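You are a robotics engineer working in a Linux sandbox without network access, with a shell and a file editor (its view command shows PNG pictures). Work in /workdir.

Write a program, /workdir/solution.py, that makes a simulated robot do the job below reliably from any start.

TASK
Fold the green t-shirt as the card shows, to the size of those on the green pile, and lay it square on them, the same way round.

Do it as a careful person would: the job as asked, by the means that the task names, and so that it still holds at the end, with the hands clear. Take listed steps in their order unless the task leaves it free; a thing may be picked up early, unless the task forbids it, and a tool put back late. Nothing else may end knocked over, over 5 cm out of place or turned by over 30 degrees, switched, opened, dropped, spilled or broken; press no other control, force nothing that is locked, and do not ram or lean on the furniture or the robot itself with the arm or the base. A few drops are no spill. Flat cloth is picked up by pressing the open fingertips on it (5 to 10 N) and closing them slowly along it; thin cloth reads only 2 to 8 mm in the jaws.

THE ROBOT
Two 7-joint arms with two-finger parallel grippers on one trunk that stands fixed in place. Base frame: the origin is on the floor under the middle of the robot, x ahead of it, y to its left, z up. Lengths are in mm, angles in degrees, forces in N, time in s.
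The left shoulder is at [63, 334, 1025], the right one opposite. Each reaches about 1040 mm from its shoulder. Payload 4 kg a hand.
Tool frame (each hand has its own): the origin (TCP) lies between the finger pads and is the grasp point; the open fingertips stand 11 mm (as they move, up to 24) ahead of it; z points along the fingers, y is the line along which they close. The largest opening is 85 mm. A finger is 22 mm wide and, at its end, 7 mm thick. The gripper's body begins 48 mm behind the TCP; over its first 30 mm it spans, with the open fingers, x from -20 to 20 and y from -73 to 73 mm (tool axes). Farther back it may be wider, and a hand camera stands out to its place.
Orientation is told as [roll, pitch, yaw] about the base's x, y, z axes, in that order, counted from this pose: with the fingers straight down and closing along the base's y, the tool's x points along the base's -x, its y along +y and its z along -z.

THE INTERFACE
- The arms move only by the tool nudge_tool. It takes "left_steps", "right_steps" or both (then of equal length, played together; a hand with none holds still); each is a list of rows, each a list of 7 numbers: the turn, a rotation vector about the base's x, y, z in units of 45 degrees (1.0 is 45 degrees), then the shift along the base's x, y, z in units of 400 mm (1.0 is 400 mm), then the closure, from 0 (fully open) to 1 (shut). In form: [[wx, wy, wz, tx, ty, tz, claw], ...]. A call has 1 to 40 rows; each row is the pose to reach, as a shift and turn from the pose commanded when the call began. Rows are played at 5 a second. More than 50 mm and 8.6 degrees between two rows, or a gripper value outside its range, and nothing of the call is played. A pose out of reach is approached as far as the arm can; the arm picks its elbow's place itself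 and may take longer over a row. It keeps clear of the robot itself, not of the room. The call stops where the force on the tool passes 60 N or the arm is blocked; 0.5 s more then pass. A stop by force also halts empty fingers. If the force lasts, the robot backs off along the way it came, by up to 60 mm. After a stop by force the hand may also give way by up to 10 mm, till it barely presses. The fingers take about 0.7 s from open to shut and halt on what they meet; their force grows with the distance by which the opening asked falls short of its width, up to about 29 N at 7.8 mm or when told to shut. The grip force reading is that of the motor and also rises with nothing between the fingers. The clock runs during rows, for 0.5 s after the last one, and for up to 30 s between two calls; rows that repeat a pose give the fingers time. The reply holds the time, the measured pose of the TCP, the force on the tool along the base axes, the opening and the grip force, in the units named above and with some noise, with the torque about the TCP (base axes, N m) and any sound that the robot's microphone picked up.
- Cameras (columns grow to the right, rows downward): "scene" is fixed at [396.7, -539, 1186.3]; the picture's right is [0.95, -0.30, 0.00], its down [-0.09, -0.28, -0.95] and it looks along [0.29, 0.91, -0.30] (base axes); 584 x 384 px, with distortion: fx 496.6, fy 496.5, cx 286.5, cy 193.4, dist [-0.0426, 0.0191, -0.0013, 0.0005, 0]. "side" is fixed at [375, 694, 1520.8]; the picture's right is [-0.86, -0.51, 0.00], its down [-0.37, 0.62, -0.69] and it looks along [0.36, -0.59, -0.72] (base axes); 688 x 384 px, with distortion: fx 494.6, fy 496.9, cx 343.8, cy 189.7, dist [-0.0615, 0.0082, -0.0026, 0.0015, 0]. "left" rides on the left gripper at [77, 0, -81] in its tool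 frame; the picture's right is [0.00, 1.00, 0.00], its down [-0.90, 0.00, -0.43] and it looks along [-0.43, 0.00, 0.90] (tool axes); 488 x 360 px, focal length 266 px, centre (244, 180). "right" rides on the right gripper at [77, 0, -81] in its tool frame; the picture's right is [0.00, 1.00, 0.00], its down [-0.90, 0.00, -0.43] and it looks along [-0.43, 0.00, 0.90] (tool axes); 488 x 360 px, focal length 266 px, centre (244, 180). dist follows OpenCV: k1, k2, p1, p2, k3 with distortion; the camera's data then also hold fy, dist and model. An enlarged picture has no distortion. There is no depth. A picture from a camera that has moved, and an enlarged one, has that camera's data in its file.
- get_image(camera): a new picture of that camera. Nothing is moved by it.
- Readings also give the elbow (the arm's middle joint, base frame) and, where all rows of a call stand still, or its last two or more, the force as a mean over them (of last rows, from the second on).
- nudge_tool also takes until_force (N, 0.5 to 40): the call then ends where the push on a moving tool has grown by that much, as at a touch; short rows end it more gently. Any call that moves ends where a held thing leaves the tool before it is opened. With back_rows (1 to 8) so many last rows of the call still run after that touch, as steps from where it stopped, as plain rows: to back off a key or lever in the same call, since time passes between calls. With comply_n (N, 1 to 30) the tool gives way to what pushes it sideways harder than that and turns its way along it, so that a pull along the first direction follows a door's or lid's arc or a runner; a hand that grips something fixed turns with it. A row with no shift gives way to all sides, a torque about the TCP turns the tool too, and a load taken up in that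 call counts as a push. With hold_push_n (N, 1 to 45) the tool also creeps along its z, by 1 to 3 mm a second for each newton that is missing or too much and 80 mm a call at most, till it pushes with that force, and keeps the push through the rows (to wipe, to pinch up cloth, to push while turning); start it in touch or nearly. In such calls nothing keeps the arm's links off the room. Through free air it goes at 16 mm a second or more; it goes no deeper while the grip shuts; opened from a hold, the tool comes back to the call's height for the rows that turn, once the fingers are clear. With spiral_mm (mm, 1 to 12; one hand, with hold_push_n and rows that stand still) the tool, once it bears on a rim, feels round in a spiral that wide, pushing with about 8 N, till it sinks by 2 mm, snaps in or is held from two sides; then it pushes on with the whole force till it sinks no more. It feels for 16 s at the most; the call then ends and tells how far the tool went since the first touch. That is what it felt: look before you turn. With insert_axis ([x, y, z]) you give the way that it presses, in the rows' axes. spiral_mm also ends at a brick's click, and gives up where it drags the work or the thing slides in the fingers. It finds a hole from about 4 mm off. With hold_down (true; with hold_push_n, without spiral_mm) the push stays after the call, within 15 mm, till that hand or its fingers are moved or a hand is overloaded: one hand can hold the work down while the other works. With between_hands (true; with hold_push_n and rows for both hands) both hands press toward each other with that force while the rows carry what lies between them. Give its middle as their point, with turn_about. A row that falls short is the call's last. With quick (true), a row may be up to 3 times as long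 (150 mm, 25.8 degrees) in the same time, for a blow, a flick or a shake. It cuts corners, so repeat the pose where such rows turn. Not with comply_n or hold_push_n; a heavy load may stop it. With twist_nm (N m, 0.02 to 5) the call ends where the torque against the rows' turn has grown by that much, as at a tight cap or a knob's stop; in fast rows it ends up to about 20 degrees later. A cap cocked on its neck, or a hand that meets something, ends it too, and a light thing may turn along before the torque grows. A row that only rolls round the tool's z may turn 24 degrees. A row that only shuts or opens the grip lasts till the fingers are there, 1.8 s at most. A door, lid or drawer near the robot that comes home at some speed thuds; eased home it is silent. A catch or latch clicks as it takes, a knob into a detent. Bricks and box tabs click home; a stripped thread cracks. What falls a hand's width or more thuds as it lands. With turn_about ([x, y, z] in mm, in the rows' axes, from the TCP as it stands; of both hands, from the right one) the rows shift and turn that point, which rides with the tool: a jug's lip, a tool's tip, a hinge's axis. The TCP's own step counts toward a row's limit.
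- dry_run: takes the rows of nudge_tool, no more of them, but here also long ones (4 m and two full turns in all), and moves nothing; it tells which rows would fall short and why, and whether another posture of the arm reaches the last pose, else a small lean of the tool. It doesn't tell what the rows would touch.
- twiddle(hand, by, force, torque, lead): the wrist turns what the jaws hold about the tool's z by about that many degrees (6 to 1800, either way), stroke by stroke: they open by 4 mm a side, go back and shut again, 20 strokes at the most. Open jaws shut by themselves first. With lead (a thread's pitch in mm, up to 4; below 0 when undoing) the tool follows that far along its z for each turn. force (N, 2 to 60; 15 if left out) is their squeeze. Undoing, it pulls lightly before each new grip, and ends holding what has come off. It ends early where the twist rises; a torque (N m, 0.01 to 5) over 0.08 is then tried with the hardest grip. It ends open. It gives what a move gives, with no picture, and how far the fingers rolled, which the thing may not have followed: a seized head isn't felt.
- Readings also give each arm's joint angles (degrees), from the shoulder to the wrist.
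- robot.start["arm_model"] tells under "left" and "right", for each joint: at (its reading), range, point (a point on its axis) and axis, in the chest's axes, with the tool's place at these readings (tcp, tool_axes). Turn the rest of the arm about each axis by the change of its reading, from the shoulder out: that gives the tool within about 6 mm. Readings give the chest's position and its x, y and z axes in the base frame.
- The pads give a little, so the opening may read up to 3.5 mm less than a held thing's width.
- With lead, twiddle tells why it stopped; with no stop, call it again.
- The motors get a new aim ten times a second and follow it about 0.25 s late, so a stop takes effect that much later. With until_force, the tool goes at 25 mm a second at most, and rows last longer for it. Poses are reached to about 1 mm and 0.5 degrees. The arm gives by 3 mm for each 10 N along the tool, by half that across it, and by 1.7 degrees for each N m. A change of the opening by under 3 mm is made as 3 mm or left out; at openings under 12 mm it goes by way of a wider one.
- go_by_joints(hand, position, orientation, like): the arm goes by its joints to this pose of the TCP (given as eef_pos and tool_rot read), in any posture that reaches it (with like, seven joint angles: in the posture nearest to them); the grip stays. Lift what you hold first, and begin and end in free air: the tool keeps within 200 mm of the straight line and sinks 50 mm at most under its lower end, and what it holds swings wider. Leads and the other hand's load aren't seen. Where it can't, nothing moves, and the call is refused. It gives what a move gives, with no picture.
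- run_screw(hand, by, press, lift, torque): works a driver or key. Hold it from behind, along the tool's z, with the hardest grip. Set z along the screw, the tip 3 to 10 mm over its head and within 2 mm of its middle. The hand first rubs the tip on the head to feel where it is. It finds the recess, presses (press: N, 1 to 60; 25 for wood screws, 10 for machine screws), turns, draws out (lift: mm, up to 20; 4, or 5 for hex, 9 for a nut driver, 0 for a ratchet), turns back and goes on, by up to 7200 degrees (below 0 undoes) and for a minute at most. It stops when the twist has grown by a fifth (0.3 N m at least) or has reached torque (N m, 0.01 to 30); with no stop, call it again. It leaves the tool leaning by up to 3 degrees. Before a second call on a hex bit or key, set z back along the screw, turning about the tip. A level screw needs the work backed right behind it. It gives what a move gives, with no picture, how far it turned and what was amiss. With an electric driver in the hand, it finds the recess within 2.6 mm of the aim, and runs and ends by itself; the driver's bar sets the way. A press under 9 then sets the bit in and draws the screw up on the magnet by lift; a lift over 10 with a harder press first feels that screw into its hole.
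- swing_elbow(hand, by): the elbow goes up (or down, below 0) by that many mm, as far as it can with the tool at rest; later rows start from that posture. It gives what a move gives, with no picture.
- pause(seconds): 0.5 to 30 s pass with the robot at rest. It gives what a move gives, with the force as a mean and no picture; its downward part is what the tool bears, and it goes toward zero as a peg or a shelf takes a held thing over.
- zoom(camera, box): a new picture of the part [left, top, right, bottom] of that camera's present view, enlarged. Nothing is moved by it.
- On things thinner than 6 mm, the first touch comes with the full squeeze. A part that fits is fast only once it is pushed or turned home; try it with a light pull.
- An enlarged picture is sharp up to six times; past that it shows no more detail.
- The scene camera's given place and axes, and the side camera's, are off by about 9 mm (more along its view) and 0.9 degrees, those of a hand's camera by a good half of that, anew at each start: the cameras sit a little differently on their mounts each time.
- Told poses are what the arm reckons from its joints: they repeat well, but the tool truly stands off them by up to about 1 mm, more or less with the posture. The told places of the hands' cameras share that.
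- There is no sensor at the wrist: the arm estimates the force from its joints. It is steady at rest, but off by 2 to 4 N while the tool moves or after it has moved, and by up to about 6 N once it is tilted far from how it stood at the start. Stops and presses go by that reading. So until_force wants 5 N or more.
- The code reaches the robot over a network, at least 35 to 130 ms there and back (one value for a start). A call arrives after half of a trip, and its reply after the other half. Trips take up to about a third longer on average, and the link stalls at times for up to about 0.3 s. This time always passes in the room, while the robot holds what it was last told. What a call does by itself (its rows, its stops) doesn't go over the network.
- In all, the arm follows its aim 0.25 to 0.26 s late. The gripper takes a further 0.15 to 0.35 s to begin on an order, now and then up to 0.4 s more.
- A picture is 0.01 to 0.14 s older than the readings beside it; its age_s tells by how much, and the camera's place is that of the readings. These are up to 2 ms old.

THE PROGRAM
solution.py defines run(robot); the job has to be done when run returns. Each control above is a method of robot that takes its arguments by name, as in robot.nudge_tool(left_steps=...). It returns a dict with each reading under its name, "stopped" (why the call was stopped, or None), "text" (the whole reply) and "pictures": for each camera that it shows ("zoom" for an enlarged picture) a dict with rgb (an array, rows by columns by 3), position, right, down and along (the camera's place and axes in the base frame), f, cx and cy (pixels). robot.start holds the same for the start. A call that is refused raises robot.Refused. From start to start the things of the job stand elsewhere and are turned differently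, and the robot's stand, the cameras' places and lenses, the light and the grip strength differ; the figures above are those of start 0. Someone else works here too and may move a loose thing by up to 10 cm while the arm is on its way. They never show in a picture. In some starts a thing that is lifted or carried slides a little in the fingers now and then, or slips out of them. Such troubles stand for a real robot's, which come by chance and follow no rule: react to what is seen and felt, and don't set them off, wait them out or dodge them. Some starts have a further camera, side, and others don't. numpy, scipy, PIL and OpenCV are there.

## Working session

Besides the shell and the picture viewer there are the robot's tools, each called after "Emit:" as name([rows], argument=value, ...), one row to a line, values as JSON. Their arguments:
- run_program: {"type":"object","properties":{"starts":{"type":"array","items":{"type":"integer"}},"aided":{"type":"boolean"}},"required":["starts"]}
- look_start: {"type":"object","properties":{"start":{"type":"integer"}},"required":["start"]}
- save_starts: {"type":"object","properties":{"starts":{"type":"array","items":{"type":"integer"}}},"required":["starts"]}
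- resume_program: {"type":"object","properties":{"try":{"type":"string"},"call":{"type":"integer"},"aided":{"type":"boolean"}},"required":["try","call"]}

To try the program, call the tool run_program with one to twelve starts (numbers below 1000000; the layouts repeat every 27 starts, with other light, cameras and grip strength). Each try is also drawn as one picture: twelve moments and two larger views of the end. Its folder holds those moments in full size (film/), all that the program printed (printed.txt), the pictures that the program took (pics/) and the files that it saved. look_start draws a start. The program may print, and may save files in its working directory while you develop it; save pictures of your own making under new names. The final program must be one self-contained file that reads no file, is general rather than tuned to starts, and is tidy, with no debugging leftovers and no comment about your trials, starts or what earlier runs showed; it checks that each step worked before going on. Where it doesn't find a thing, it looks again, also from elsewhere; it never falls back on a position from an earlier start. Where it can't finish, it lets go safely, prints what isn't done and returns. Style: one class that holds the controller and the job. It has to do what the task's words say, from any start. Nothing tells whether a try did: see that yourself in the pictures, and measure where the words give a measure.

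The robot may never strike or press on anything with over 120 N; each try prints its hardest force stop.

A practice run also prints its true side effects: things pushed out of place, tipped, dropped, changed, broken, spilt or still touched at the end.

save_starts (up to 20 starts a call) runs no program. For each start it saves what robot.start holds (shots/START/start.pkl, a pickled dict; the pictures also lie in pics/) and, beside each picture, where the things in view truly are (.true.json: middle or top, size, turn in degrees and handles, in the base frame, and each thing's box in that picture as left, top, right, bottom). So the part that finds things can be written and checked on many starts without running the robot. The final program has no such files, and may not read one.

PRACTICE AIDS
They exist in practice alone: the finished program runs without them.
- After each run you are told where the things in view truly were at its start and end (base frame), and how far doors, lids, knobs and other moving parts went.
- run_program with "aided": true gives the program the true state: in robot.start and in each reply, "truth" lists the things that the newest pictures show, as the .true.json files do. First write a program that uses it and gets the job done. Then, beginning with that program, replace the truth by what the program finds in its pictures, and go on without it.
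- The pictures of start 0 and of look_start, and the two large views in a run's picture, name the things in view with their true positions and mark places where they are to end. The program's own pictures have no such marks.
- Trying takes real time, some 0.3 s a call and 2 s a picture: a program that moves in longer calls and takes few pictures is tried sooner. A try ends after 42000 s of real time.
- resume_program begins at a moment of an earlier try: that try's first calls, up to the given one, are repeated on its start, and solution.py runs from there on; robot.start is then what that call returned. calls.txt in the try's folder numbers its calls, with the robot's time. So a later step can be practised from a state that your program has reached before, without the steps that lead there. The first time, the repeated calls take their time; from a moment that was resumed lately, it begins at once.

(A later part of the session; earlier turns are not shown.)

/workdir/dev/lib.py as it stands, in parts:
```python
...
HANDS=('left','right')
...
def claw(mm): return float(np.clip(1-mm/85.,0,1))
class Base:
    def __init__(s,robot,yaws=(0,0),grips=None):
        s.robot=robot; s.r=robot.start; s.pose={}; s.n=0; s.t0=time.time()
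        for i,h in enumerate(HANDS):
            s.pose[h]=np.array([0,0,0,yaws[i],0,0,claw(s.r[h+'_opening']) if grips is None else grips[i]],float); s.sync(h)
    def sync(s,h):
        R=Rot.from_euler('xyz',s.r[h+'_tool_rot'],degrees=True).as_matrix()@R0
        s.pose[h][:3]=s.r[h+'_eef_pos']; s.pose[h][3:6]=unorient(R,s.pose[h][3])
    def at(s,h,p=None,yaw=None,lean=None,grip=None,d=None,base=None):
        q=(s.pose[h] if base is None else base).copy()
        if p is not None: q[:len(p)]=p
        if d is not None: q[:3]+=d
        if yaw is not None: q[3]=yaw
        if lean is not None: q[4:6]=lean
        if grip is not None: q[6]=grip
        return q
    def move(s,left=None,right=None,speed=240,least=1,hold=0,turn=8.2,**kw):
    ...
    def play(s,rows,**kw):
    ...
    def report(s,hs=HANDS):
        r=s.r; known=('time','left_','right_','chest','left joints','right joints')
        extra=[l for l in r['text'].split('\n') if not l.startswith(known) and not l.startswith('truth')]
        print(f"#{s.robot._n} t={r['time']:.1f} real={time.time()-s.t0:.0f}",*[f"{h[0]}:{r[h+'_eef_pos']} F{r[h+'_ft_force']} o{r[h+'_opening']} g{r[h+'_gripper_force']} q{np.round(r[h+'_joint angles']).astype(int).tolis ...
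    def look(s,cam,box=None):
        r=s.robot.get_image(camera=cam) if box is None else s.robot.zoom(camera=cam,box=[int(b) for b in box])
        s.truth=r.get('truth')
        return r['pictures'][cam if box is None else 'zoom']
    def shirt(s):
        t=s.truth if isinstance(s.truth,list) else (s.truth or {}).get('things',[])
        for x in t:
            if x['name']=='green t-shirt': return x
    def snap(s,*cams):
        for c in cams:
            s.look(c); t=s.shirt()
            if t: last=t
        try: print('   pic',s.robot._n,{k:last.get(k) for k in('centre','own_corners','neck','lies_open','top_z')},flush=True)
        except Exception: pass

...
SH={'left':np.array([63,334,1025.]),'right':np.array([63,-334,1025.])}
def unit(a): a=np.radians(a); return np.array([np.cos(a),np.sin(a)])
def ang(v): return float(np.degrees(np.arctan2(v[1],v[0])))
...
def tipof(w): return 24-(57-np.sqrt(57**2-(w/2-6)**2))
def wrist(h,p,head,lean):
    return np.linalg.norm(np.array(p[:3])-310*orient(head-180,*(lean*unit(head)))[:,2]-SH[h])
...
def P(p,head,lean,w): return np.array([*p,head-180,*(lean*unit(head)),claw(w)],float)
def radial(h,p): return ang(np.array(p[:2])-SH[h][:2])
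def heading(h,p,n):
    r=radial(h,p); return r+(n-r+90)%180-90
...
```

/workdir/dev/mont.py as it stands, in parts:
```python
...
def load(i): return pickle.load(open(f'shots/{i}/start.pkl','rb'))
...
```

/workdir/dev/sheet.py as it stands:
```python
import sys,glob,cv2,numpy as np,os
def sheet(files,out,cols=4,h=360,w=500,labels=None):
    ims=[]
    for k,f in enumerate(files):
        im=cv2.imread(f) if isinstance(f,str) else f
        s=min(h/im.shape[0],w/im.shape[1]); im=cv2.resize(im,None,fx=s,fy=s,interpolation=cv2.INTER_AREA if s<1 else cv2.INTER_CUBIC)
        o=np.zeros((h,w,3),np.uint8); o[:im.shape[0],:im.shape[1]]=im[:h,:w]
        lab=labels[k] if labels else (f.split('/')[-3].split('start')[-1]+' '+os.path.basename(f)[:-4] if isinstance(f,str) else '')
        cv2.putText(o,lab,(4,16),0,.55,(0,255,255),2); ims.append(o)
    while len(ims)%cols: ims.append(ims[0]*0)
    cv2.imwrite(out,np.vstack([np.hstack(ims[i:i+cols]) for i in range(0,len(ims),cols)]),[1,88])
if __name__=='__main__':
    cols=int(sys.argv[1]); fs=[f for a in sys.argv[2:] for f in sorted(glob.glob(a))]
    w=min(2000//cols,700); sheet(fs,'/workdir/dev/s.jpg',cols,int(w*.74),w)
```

View /workdir/dev/s.jpg

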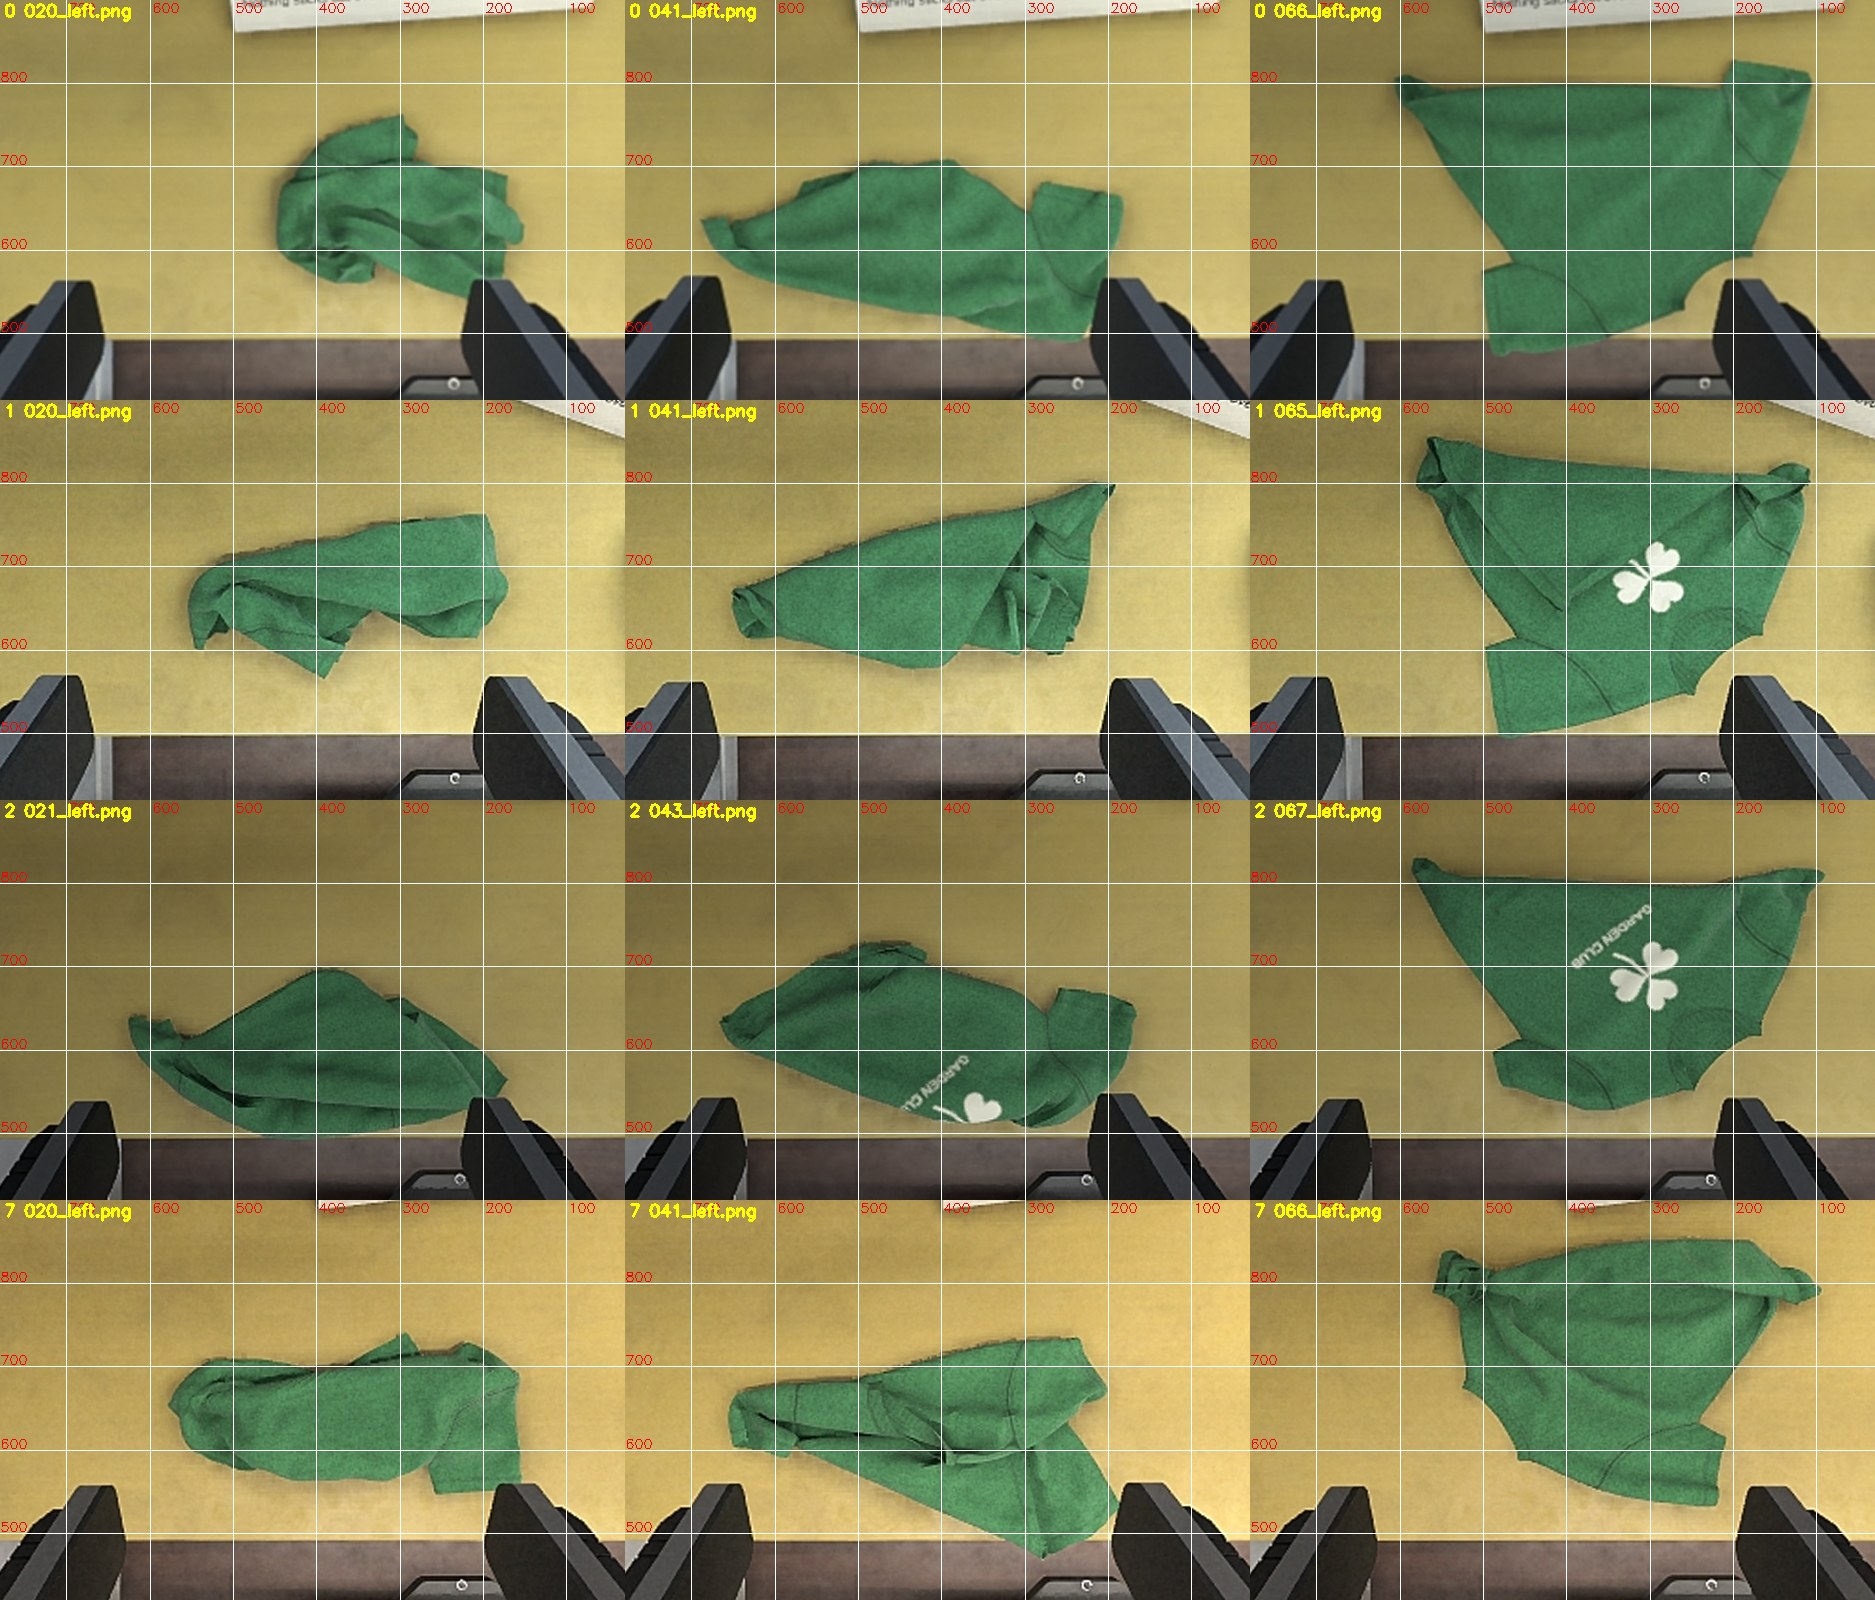

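```bash
cd /workdir/dev; python3 - <<'E'
from sheet import sheet
import glob
fs=[]
for k in (0,2):
    al=sorted(glob.glob(f'../runs/006_start{k}/pics/*.png'))
    z=[f for f in al if 'zoom' in f]; i=al.index(z[3])
    h=[f for f in al[i+1:] if 'left' in f or 'right' in f]
    fs+=[z[2],h[0],h[2],h[4],z[4],z[5]]
sheet(fs,'s.jpg',4,360,488)
E
sed -e 's/stopped in row.*//' -e 's/ q\[[^]]*\]//g' ../runs/006_start2/printed.txt | grep -v pic | cut -c1-110 | sed -n '3,7p;15,20p'; grep -h '^#2 ' ../runs/006_start*/printed.txt | cut -c1-12 | head -0; python3 - <<'E'
import pickle
for i in range(27):
    s=pickle.load(open(f'/workdir/shots/{i}/start.pkl','rb')); print(i,[round(x) for x in s['left_joint angles']],[round(x) for x in s['right_joint angles']]) if abs(s['left_joint angles'][0])>50 or s['left_joint angles'][6]>0 or s['right_joint angles'][6]<0 or s['right_joint angles'][1]<0 else None
E
```

```text
  pinch left [735 100] -45 5
#4 t=9.5 real=77 l:[740.7, 93.7, 770.8] F[-0.5, 1.5, -0.2] o49.9 g0.1 
#5 t=11.0 real=148 l:[742.3, 92.9, 764.8] F[-0.3, 0.9, 2.1] o50.3 g0.1 
#7 t=14.1 real=301 l:[742.1, 91.9, 767.7] F[-0.7, -0.3, 7.2] o3.5 g19.2 
#9 t=17.6 real=456 l:[619.8, 171.1, 1354.7] F[0.7, -0.2, -0.2] o3.5 g19.2 
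#21 t=37.9 real=912 l:[566.4, 205.8, 767.8] F[-0.6, -0.9, 1.9] o30.0 g0.2 
#22 t=39.1 real=947 l:[566.4, 205.9, 767.5] F[-1.0, -0.5, 3.0] o30.0 g0.3 
#24 t=47.1 real=1218 l:[566.5, 205.7, 767.7] F[-1.5, -0.2, 8.0] o4.7 g5.3 
#26 t=51.0 real=1344 l:[619.4, 169.9, 1357.0] F[0.1, 0.7, -0.3] o2.3 g31.6 
#27 t=54.1 real=1413 r:[445.1, -94.1, 1080.9] F[1.1, -0.5, 1.2] o85.0 g0.1  right hand out of reach, approache
hang 3 507.0
3 [-58, 35, -98, 88, 35, 96, 142] [13, 36, -27, 68, 16, 80, 142]
5 [-47, 40, -95, 87, 40, 95, 135] [8, 34, -32, 69, 18, 81, 142]
7 [59, 23, 82, 92, -23, 85, -156] [22, 24, -17, 76, 7, 81, 141]
11 [133, -44, 78, 89, 44, 99, 130] [15, 21, -23, 74, 8, 87, 142]
15 [-43, 27, -73, 88, 26, 84, 150] [8, 35, -33, 69, 18, 81, 141]
16 [-46, 30, -83, 84, 30, 91, 145] [19, 24, -22, 76, 9, 81, 140]
19 [-46, 30, -83, 84, 30, 91, 145] [20, 26, -22, 81, 10, 74, 138]
23 [-37, 38, -64, 83, 34, 80, 151] [8, 35, -32, 69, 18, 81, 141]
```

View /workdir/dev/s.jpg

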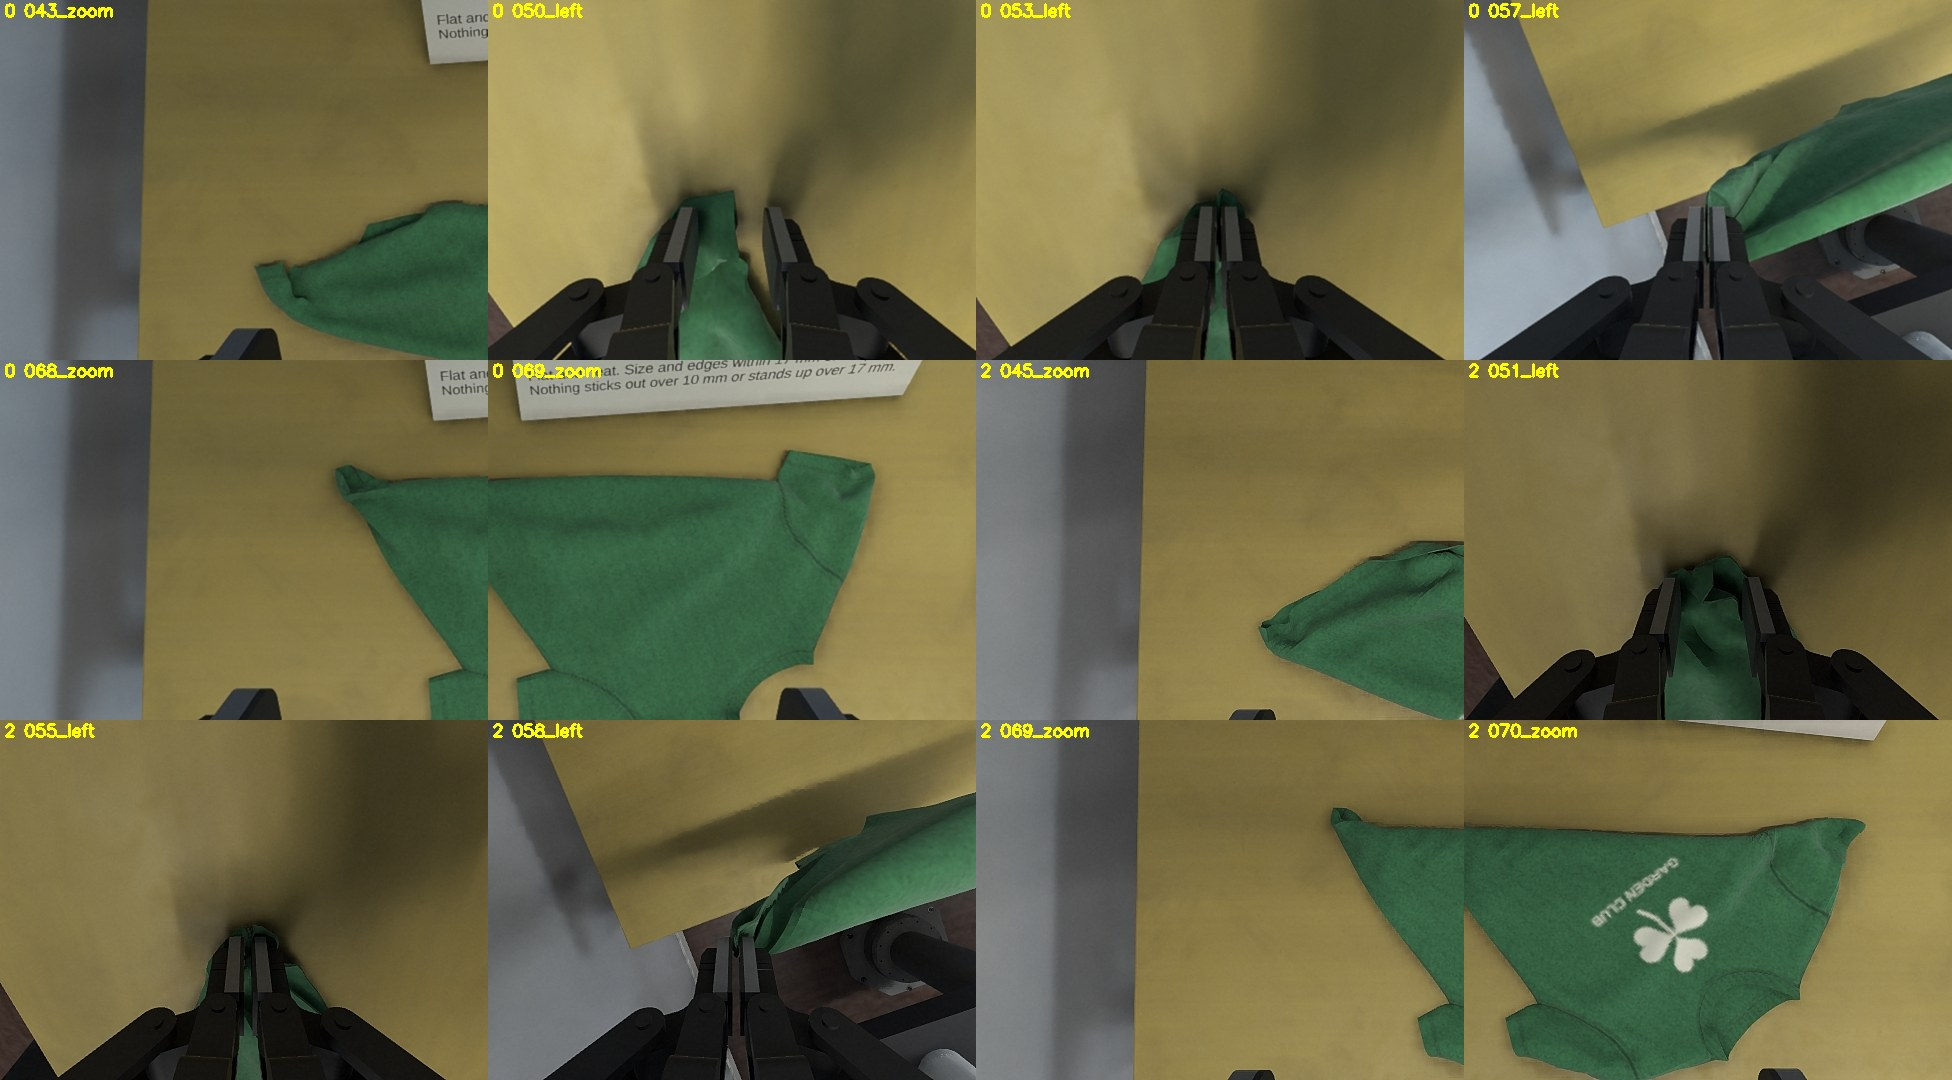

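```bash
cd /workdir; cat > solution.py <<'E'
import sys,time; sys.path.insert(0,'/workdir/dev')
from lib import *
def run(robot):
    f=open('/workdir/dev/par.txt','a'); print('begin',os.getcwd(),time.time(),file=f,flush=True)
    for h,p,like in(('left',[560,330,1050],[0,20,0,83,0,68,0]),('right',[480,-150,1050],[20,15,0,90,0,70,0])):
        try:
            r=robot.go_by_joints(hand=h,position=p,orientation=[0,0,180],like=like)
            print(r['time'],r[h+'_joint angles'],r[h+'_eef_pos'],r['stopped'],file=f)
        except robot.Refused as e: print('refused',e,file=f)
    r=robot.dry_run(left_steps=[[0,0,0,1,0,0,0]]); print(r['text'][:600],file=f)
    r=robot.swing_elbow(hand='left',by=-100); print(r['time'],r['left_joint angles'],r['left_elbow'],file=f)
    print('end',os.getcwd(),time.time(),file=f,flush=True)
E
```

```text
(no output)
```

Emit:
resume_program(try="006_start3", call=1)

```text
start 3: the program ran to its end; ended at 21 s after 4 calls; force stops 0; side effects: none; picture: runs/007_start3/film.png
truly, at the start (base frame, mm): green t-shirt middle [652.0, 174.0, 766.0], its own corners (two of the hem, then the upper outer ends) [[670.0, 167.0, 741.0], [636.0, 225.0, 741.0], [614.0, 261.0, 745.0], [719.0, 101.0, 741.0]], the middle of its top edge [652.0, 289.0, 741.0], 24% lying open; folded green t-shirt middle [647.0, -111.0, 771.0], turned -96.0 degrees; folded green t-shirt middle [657.0, -114.0, 750.0], turned -99.0 degrees
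truly, at the end (base frame, mm): green t-shirt middle [652.0, 174.0, 766.0], its own corners (two of the hem, then the upper outer ends) [[670.0, 167.0, 741.0], [636.0, 225.0, 741.0], [614.0, 261.0, 745.0], [719.0, 101.0, 741.0]], the middle of its top edge [652.0, 289.0, 741.0], 24% lying open; folded green t-shirt middle [647.0, -111.0, 771.0], turned -96.0 degrees; folded green t-shirt middle [657.0, -114.0, 750.0], turned -99.0 degrees
```

Emit:
resume_program(try="006_start11", call=1)

```text
start 11: the program ran to its end; ended at 22 s after 4 calls; force stops 0; side effects: none; picture: runs/008_start11/film.png
truly, at the start (base frame, mm): green t-shirt middle [652.0, 174.0, 766.0], its own corners (two of the hem, then the upper outer ends) [[670.0, 167.0, 741.0], [636.0, 225.0, 741.0], [614.0, 261.0, 745.0], [719.0, 101.0, 741.0]], the middle of its top edge [651.0, 289.0, 741.0], 24% lying open; folded green t-shirt middle [660.0, -104.0, 771.0], turned -74.0 degrees; folded green t-shirt middle [670.0, -92.0, 750.0], turned -76.0 degrees
truly, at the end (base frame, mm): green t-shirt middle [652.0, 174.0, 766.0], its own corners (two of the hem, then the upper outer ends) [[670.0, 167.0, 741.0], [636.0, 225.0, 741.0], [614.0, 261.0, 745.0], [719.0, 101.0, 741.0]], the middle of its top edge [651.0, 289.0, 741.0], 24% lying open; folded green t-shirt middle [660.0, -104.0, 771.0], turned -74.0 degrees; folded green t-shirt middle [670.0, -92.0, 750.0], turned -76.0 degrees
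```

```bash
cd /workdir; cat dev/par.txt
```

```text
begin /workdir/runs/007_start3 1798633726.6909184
11.7 [-0.2, 26.7, 0.0, 70.9, -0.1, 82.6, 0.3] [560.1, 329.6, 1049.9] None
17.7 [32.6, 20.6, 13.9, 80.6, -4.8, 79.4, -18.7] [479.5, -149.8, 1050.4] None
left hand would fall short: row 1 (row 1: the arm is stretched; short by 246.0 mm and 0.0 degrees; no clear posture reaches the last pose from here)
21.3 [-34.5, 50.0, -85.6, 69.4, 50.6, 99.9, -36.7] [315.8, 519.0, 1299.9]
end /workdir/runs/007_start3 1798633785.6670253
begin /workdir/runs/008_start11 1798633840.2403955
11.8 [0.2, 26.6, 0.5, 71.0, -0.1, 82.3, 0.2] [560.7, 329.9, 1049.9] None
17.9 [32.5, 20.5, 14.0, 80.8, -4.9, 79.2, -18.3] [479.6, -150.1, 1049.8] None
left hand would fall short: row 1 (row 1: joint 4, 6 at its end (1 is at the shoulder); short by 246.0 mm and 0.0 degrees; no clear posture reaches the last pose from here)
21.6 [-34.5, 49.5, -85.0, 69.6, 50.3, 99.4, -36.7] [314.0, 518.0, 1303.1]
end /workdir/runs/008_start11 1798633881.8212993
```

```bash
cd /workdir
cat > dev/lib2.py <<'E'
from lib import *
import lib
T=740.5
def W(xy,h,head,lean,w,wt=None):
    a=np.radians(lean); t=tipof(w if wt is None else wt); n=unit(head)
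    c=np.array(xy[:2],float)-n*(t*np.sin(a)-11*np.cos(a)*np.clip(lean/45,-1,1))
    return P([*c,T+h+t*np.cos(a)+11*abs(np.sin(a))],head,lean,w)
def lean_for(h,xy,ht,head,least=0,reach=708):
    for l in range(int(least),86):
        if wrist(h,W(xy,ht,head,l,0),head,l)<=reach: return l
    return 85
def A(h,xy,ht,head,w,least=0): return W(xy,ht,head,lean_for(h,xy,ht,head,least),w)
def steer(h,pts,n,most=40):
    r=radial(h,pts[0]); hd=heading(h,pts[0],n)
    for k in range(11):
        c=hd+(r-hd)*k/10
        if max(lean_for(h,p,20,c) for p in pts)<=max(most,3+max(lean_for(h,p,20,r) for p in pts)): break
    return c
class E2(Base):
    def __init__(s,robot):
        s.f=open('log.txt','w')
        for h,p,like in(('left',[503,400,1150],[0,20,0,83,0,68,0]),('right',[430,-200,1050],[20,15,0,90,0,70,0])):
            r=robot.go_by_joints(hand=h,position=p,orientation=[0,0,180],like=like)
        s.robot=robot; s.r=r; s.pose={}; s.n=0; s.t0=time.time(); s.head={}
        for h in HANDS: s.pose[h]=np.array([0,0,0,-180,0,0,0.]); s.sync(h)
    def log(s,*a): print(*a,file=s.f,flush=True)
    def report(s,hs=HANDS):
        r=s.r; known=('time','left_','right_','chest','left joints','right joints','truth','stopped')
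        extra=[l[:130] for l in r['text'].split('\n') if not l.startswith(known)]
        s.log(f"#{s.robot._n} t={r['time']:.1f} real={time.time()-s.t0:.0f}",*[f"{h[0]}:{np.round(r[h+'_eef_pos'],1).tolist()} Fz{r[h+'_ft_force'][2]} o{r[h+'_opening']} g{r[h+'_gripper_force']}" for h in hs],(r['stopped'] or '')[:90],*extra)
    def shot(s,name,cam,box=None):
        p=s.look(cam,box); os.makedirs('my',exist_ok=True); s.k=getattr(s,'k',0)+1
        p=dict(p); p['truth']=s.shirt(); pickle.dump(p,open(f'my/{s.k:03d}_{name}.pkl','wb')); return p
    def survey(s,name):
        up={h:s.at(h,[*s.pose[h][:2],max(s.pose[h][2],900)]) for h in HANDS}
        s.move(left=[up['left'],P([503,400,1230],0,35,85)],right=[up['right'],P([430,-200,1050],20,20,85)],hold=1)
        s.shot(name+'_all','left'); t=s.shirt()
        for i,b in enumerate(([70,50,270,230],[210,50,410,230])): s.shot(f'{name}_z{i}','left',b)
        s.log('SURVEY',name,{k:t[k] for k in('own_corners','neck','lies_open','top_z')})
        return np.array(t['own_corners']),np.array(t['neck']),np.array(t['centre']),t
    def pinch(s,goals,w,to,name,thick=3,least=0,push=6):
        s.head={h:g[1] for h,g in goals.items()}; way={}
        for h,(xy,hd) in goals.items():
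            l=max(lean_for(h,xy,70,hd,least),lean_for(h,xy,0,hd,least)); s.log('  pinch',h,np.round(xy),round(hd),l,w,to)
            way[h]=[W(xy,70,hd,l,w),W(xy,30,hd,l,w)]; goals[h]=(xy,hd,l)
        s.move(**way,hold=1)
        for h in goals: s.shot(name+'_above',h)
        s.move(**{h:W(xy,thick+1,hd,l,w) for h,(xy,hd,l) in goals.items()},least=2)
        ws=[w,w]+list(np.linspace(w,to,4)[1:])+[to]*3
        rows={h:[s.at(h,grip=claw(o),d=[*(unit(s.head[h])*.6*(i%2*2-1)),0]) for i,o in enumerate(ws)] for h in goals}
        s.play(rows,hold_push_n=push)
        for i in range(2):
            if all(s.r[h+'_opening']<to+5 or s.r[h+'_gripper_force']>14 for h in goals): break
            s.move(**{h:s.at(h,d=[0,0,2]) for h in goals},least=3)
        for h in goals: s.shot(name+'_shut',h)
    def let_go(s,hs,w=26,name='',press=0):
        for h in hs: s.shot(name+'_end',h)
        rows={h:[s.at(h,grip=claw(w),d=[0,0,z]) for z in (.6,1.2,1.8,2.4,8,30,70,110)] for h in hs}
        s.play(rows)
E
cat > solution.py <<'E'
import sys,traceback; sys.path.insert(0,'/workdir/dev')
from lib2 import *
STARTS=[5,6,10,13,14,16,20,22,23,24,25,26]
def run(robot):
    s=E2(robot)
    try: job(s,STARTS.index(int(os.getcwd().split('start')[-1])))
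    except Exception: s.log(traceback.format_exc())
def nrm(v): v=np.array(v[:2],float); return v/np.linalg.norm(v)
def job(s,k):
    to=[0,3,5][k%3]; w=[30,22][k//3%2]; s.log('variant',k,'to',to,'w',w)
    def hang_lay(sign,to,name):
        y0,y1=(150,690) if sign>0 else (680,150); hd=lambda y:radial('left',(620,y))
        s.move(left=[s.at('left',d=[0,0,60]),A('left',(620,y0),570,hd(y0),to,40)])
        s.look('left'); t=s.shirt(); s.log('hang',t['own_corners'],t['top_z'])
        if t['top_z']<1200: return False
        way=[A('left',(630,y0+(y1-y0)*u**.8),20+510*(1-u),hd(y0+(y1-y0)*u),to,40*(1-u)) for u in(.0,.25,.5,.75,1)]
        s.move(left=way); s.let_go(['left'],34,name); return True
    def tip(h,c,m,depth=10):
        d=nrm(m-c); p=c[:2]+depth*d; return p,steer(h,[p],ang(d))
    if k<6:
        s.pinch({'left':((738,95),-45)},40,to+2,'g1',thick=12)
        if not hang_lay(1,to+2,'g1'): return
    else:
        s.pinch({'left':((650,180),0)},40,to+2,'g1',thick=30,push=3)
        if not hang_lay(1,to+2,'g1'): return
        C,N,M,t=s.survey('g1'); i=np.argmin(C[:,1])
        s.pinch({'left':tip('left',C[i],M)},w,to,'g2',thick=6)
        if not hang_lay(-1 if i<2 else 1,to,'g2'): return
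    C,N,M,t=s.survey('g2'); a=2+np.argmax(C[2:,1]); b=3-a
    s.log('diagonal',a,b)
    if C[b,1]>C[:,1].min()+40 or C[a,1]-C[b,1]<400: s.log('not diagonal'); return
    s.pinch({'left':tip('left',C[a],M,14),'right':tip('right',C[b],M)},max(w,28),to,'g3',thick=8)
    D=490
    def both(pl,hl,pr,hr,ll=0): return A('left',pl,hl,radial('left',pl),to,ll),A('right',pr,hr,radial('right',pr)+10,to,ll)
    way=[(s.at('left',d=[0,0,60]),s.at('right',d=[0,0,60])),both((520,140+D),350,(520,140),350,15),both((470,140+D),270,(470,140),270,15),both((600,140+D),100,(600,140),100),both((815,140+D),8,(815,140),8)]
    s.move(left=[x[0] for x in way],right=[x[1] for x in way]); s.let_go(HANDS,30,'g3')
    C,N,M,t=s.survey('g3')
    if t['lies_open']<.55: s.log('bad diagonal'); return
    c=5-a; gs=C[c,:2]; along=nrm(N-C[c]); inward=nrm(M-C[c])
    def side_lay(ps,ph,name):
        s.pinch({'left':ps,'right':ph},w,to,name,thick=5)
        D=np.linalg.norm(ps[0]-ph[0]); D=max(D,330 if k%2==0 else 355); du=(85 if k%2==0 else 45); dv=np.sqrt(D*D-du*du); s.log('D',D)
        yh=215; ys=yh+dv
        way=[(s.at('left',d=[0,0,60]),s.at('right',d=[0,0,60])),both((500,ys),330+du,(500,yh),330,15),both((455,ys),220+du,(455,yh),220,15),both((560+du*.7,ys),90+du*.7,(560,yh),90),both((730+du,ys),40,(730,yh),30),both((808+du,ys),6,(808,yh),6)]
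        s.move(left=[x[0] for x in way[:2]],right=[x[1] for x in way[:2]]); s.shot(name+'_hang','scene'); s.shot(name+'_hang','left')
        s.move(left=[x[0] for x in way[2:]],right=[x[1] for x in way[2:]]); s.let_go(HANDS,30,name)
    ps=gs+12*inward if k%2==0 else gs+55*along+12*inward
    while ps[0]<506: ps=ps+3*inward
    side_lay((ps,steer('left',[ps],ang(inward))),tip('right',C[b],M),'g4')
    C,N,M,t=s.survey('g4')
    if t['lies_open']<.75: s.log('not flat'); return
    hf,hn=(C[0],C[1]) if C[0,0]>C[1,0] else (C[1],C[0]); sf=C[2] if C[2,0]>C[3,0] else C[3]
    v=nrm((hf+hn)/2-N); u=np.array([-v[1],v[0]]); o=N[:2]
    uv=lambda p:np.array([(p[:2]-o)@u,(p[:2]-o)@v]); s.log('frame',o,ang(v),[uv(c).round() for c in C])
    def fold(gs,line,shift,name,end):
        # gs: hand -> point; line: (point, normal pointing to the flap)
        o,n=line; rows={}; goals={}
        for h,p in gs.items():
            d=(p-o)@n; goals[h]=(p,steer(h,[p+shift[h]*n*.5,p-2*d*n],ang(n)+(90 if k%4>=2 and name=='near' else 0),45))
        s.pinch(goals,w,to,name,thick=4)
        for h,p in gs.items():
            d=(p-o)@n; hd=goals[h][1]; l0=goals[h][2]; q=p-d*n+shift[h]*n; r=[]
            if any(shift.values()):
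                for t_ in np.linspace(0,1,5)[1:]: r.append(A(h,p+(q+.72*d*n-p)*t_,4+.66*d*t_,hd,to,l0))
                ts=np.linspace(.27,1,10)[1:]
            else: ts=np.linspace(0,1,12)[1:]
            for t_ in ts: r.append(A(h,q+d*np.cos(np.pi*t_)*n,.75*d*np.sin(np.pi*t_)+4+(end-4)*t_,hd,to,l0*(1 if name=='far' else 1-t_)))
            rows[h]=r+[r[-1]]
        s.move(**rows); s.let_go(list(gs),w+4,name)
    F=90
    fold({'left':sf[:2]-16*u+10*v,'right':hf[:2]-9*u-14*v},(o+F*u,u),{'left':75,'right':25},'far',12)
    C,N,M,t=s.survey('far')
    i=0 if np.linalg.norm(C[0]-hn)<np.linalg.norm(C[1]-hn) else 1; hn=C[i]; hf=C[1-i]; sn=C[2+i]
    a0=ang(hn-N)+np.degrees(np.arctan2(160,425)); v=unit(a0); u=np.array([-v[1],v[0]]); o=N[:2]; s.log('frame',o,a0,[uv(c).round() for c in C])
    ps=o-232*u+105*v
    while ps[0]<508: ps=ps+3*u
    fold({'left':ps,'right':hn[:2]+9*u-14*v},(o-F*u,-u),{'left':0,'right':0},'near',14)
    C,N,M,t=s.survey('near')
    hm=(C[0,:2]+C[1,:2])/2; v=nrm(hm-N[:2]); u=np.array([-v[1],v[0]]); p=hm-14*v; e=N[:2]-10*v; d=np.linalg.norm(e-p)/2
    wide=k%2==1; hd=heading('left',p,ang(v)+(0 if wide else 90))
    s.pinch({'left':(p-(0 if wide else 6)*v,hd)},80 if wide else 36,to+2,'hem',thick=7)
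    s.move(left=[A('left',p+(e-p)*(1-np.cos(np.pi*t_))/2,.8*d*np.sin(np.pi*t_)+5+15*t_,hd,to+2) for t_ in np.linspace(0,1,17)[1:9]]); s.shot('hem_mid','scene'); s.shot('hem_mid','side')
    s.move(left=[A('left',p+(e-p)*(1-np.cos(np.pi*t_))/2,.8*d*np.sin(np.pi*t_)+5+15*t_,hd,to+2) for t_ in np.linspace(0,1,17)[9:]]); s.let_go(['left'],80 if wide else 36,'hem')
    s.survey('hem')
E
cat > dev/fake.py <<'E'
# offline stand-in: checks row limits, reach and code paths (no cloth)
import numpy as np,pickle,sys,os
from scipy.spatial.transform import Rotation as Rot
R0=np.diag([-1.,1,-1]); SH={'left':np.array([63,334,1025.]),'right':np.array([63,-334,1025.])}
class Fake:
    class Refused(Exception): pass
    def __init__(s,truths=None):
        s.start=pickle.load(open('/workdir/shots/0/start.pkl','rb')); s._n=0; s.t=0; s.truths=truths; s.i=0
        s.p={h:np.array(s.start[h+'_eef_pos']) for h in SH}; s.R={h:R0.copy() for h in SH}; s.o={h:85 for h in SH}
    def reply(s):
        s._n+=1; r=dict(stopped=None,text='',time=s.t,pictures={})
        for h in SH:
            r.update({h+'_eef_pos':s.p[h].tolist(),h+'_tool_rot':Rot.from_matrix(s.R[h]@R0).as_euler('xyz',degrees=True).tolist(),h+'_ft_force':[0,0,0],h+'_opening':max(s.o[h],2.5),h+'_gripper_force':20,h+'_joint angles':[0]*7})
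        return r
    def go_by_joints(s,hand,position,orientation,like=None):
        s.p[hand]=np.array(position,float); s.R[hand]=Rot.from_euler('xyz',orientation,degrees=True).as_matrix()@R0; return s.reply()
    def nudge_tool(s,left_steps=None,right_steps=None,**kw):
        for h,rows in(('left',left_steps),('right',right_steps)):
            if rows is None: continue
            assert len(rows)<=40; p0,Q0=s.p[h].copy(),s.R[h].copy()
            for r in rows:
                p=p0+400*np.array(r[3:6]); R=Rot.from_rotvec(np.array(r[:3])*45,degrees=True).as_matrix()@Q0
                assert np.linalg.norm(p-s.p[h])<=50 and np.degrees(Rot.from_matrix(R@s.R[h].T).magnitude())<=8.6,(h,r)
                d=np.linalg.norm(p-310*R[:,2]-SH[h])
                if d>728 or d<270: print('reach',s._n,h,p.round(),round(d))
                s.p[h],s.R[h],s.o[h]=p,R,85*(1-r[6])
            n=len(rows)
        s.t+=n*.2+.6; return s.reply()
    def get_image(s,camera):
        r=s.reply(); r['pictures']={camera:s.start['pictures'][camera],'zoom':s.start['pictures'][camera]}; r['truth']=s.truths(s) if s.truths else []; return r
    def zoom(s,camera,box): return s.get_image(camera)
E
mkdir -p /tmp/x_start5 && cd /tmp/x_start5 && cat > /tmp/t.py <<'E'
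import sys; sys.path[:0]=['/workdir','/workdir/dev']
import solution,fake,lib2
def mk(C,N,lo=.9): return [dict(name='green t-shirt',own_corners=[[*c,742] for c in C],neck=[*N,742],centre=[*(sum(map(lambda c:__import__('numpy').array(c),C))/4),745],lies_open=lo,top_z=1300)]
S={'g1':mk([(630,300),(650,350),(600,500),(700,550)],(630,600)),'g2':mk([(620,170),(700,400),(600,400),(630,690)],(590,500)),'g3':mk([(820,130),(640,300),(490,280),(815,640)],(580,500)),'g4':mk([(820,205),(500,205),(915,550),(430,550)],(660,635)),'far':mk([(700,205),(520,215),(640,540),(480,560)],(730,635)),'near':mk([(700,205),(660,215),(640,540),(780,560)],(730,635))}
cur=['g1']; old=lib2.E2.survey
def sv(s,n): cur[0]=n if n in S else cur[0]; return old(s,n)
lib2.E2.survey=sv
for k in (0,3,7,10):
    f=fake.Fake(lambda s:S[cur[0]]); s=lib2.E2(f); solution.job(s,k); print(k,f.t)
E
python3 /tmp/t.py; grep -E 'pinch|SURVEY|^#.*' log.txt | grep -E pinch
```

```text
0 101.20000000000003
reach 87 left [713. 487. 940.] 732
reach 87 left [713. 492. 939.] 748
reach 87 left [714. 498. 937.] 764
reach 87 left [715. 504. 935.] 780
reach 87 left [715. 509. 933.] 796
reach 87 left [716. 515. 932.] 811
reach 87 left [717. 521. 930.] 826
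reach 87 left [717. 526. 928.] 840
reach 87 left [718. 532. 926.] 852
reach 87 left [719. 538. 925.] 863
reach 87 left [723. 574. 910.] 889
reach 87 left [727. 606. 890.] 914
reach 87 left [730. 632. 865.] 937
reach 87 left [732. 651. 837.] 955
reach 87 left [733. 663. 806.] 970
reach 87 left [734. 668. 774.] 980
reach 89 left [734. 668. 774.] 980
reach 89 left [734. 668. 775.] 980
reach 89 left [734. 668. 775.] 979
reach 89 left [734. 668. 776.] 979
reach 89 left [734. 668. 782.] 978
reach 89 left [734. 668. 804.] 973
reach 89 left [734. 668. 844.] 966
reach 89 left [734. 668. 884.] 961
reach 90 left [734. 668. 900.] 959
reach 90 left [718. 650. 922.] 922
reach 90 left [703. 632. 944.] 885
reach 90 left [688. 614. 966.] 848
reach 90 left [672. 596. 988.] 812
reach 90 left [ 657.  578. 1010.] 776
reach 90 left [ 641.  561. 1032.] 741
3 104.80000000000003
reach 101 left [713. 487. 941.] 732
reach 101 left [713. 492. 939.] 748
reach 101 left [714. 498. 937.] 764
reach 101 left [715. 504. 935.] 780
reach 101 left [715. 509. 933.] 796
reach 101 left [716. 515. 932.] 811
reach 101 left [717. 521. 930.] 826
reach 101 left [717. 526. 928.] 840
reach 101 left [718. 532. 926.] 852
reach 101 left [719. 538. 925.] 863
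reach 101 left [723. 574. 910.] 889
reach 101 left [727. 606. 890.] 914
reach 101 left [730. 632. 865.] 937
reach 101 left [732. 652. 837.] 955
reach 101 left [733. 664. 806.] 970
reach 101 left [734. 668. 774.] 980
reach 103 left [734. 668. 774.] 980
reach 103 left [734. 668. 775.] 980
reach 103 left [734. 668. 775.] 979
reach 103 left [734. 668. 776.] 979
reach 103 left [734. 668. 782.] 978
reach 103 left [734. 668. 804.] 973
reach 103 left [734. 668. 844.] 966
reach 103 left [734. 668. 884.] 961
reach 104 left [734. 668. 900.] 959
reach 104 left [718. 650. 922.] 922
reach 104 left [703. 632. 944.] 885
reach 104 left [688. 614. 966.] 848
reach 104 left [672. 596. 988.] 812
reach 104 left [ 657.  578. 1010.] 776
reach 104 left [ 642.  561. 1032.] 741
7 124.00000000000004
10 120.60000000000005
  pinch left [650 180] 0 0 40 5
  pinch left [631. 310.] 83 0 22 3
  pinch left [630. 676.] 92 0 28 3
  pinch right [621. 180.] 86 16 28 3
  pinch left [507. 285.] 16 0 22 3
  pinch right [815. 138.] 50 38 22 3
  pinch left [899. 540.] 0 31 22 3
  pinch right [811. 219.] 22 47 22 3
  pinch left [509. 552.] 84 0 22 3
  pinch right [530. 228.] 84 8 22 3
  pinch left [682. 230.] -7 0 36 5
```

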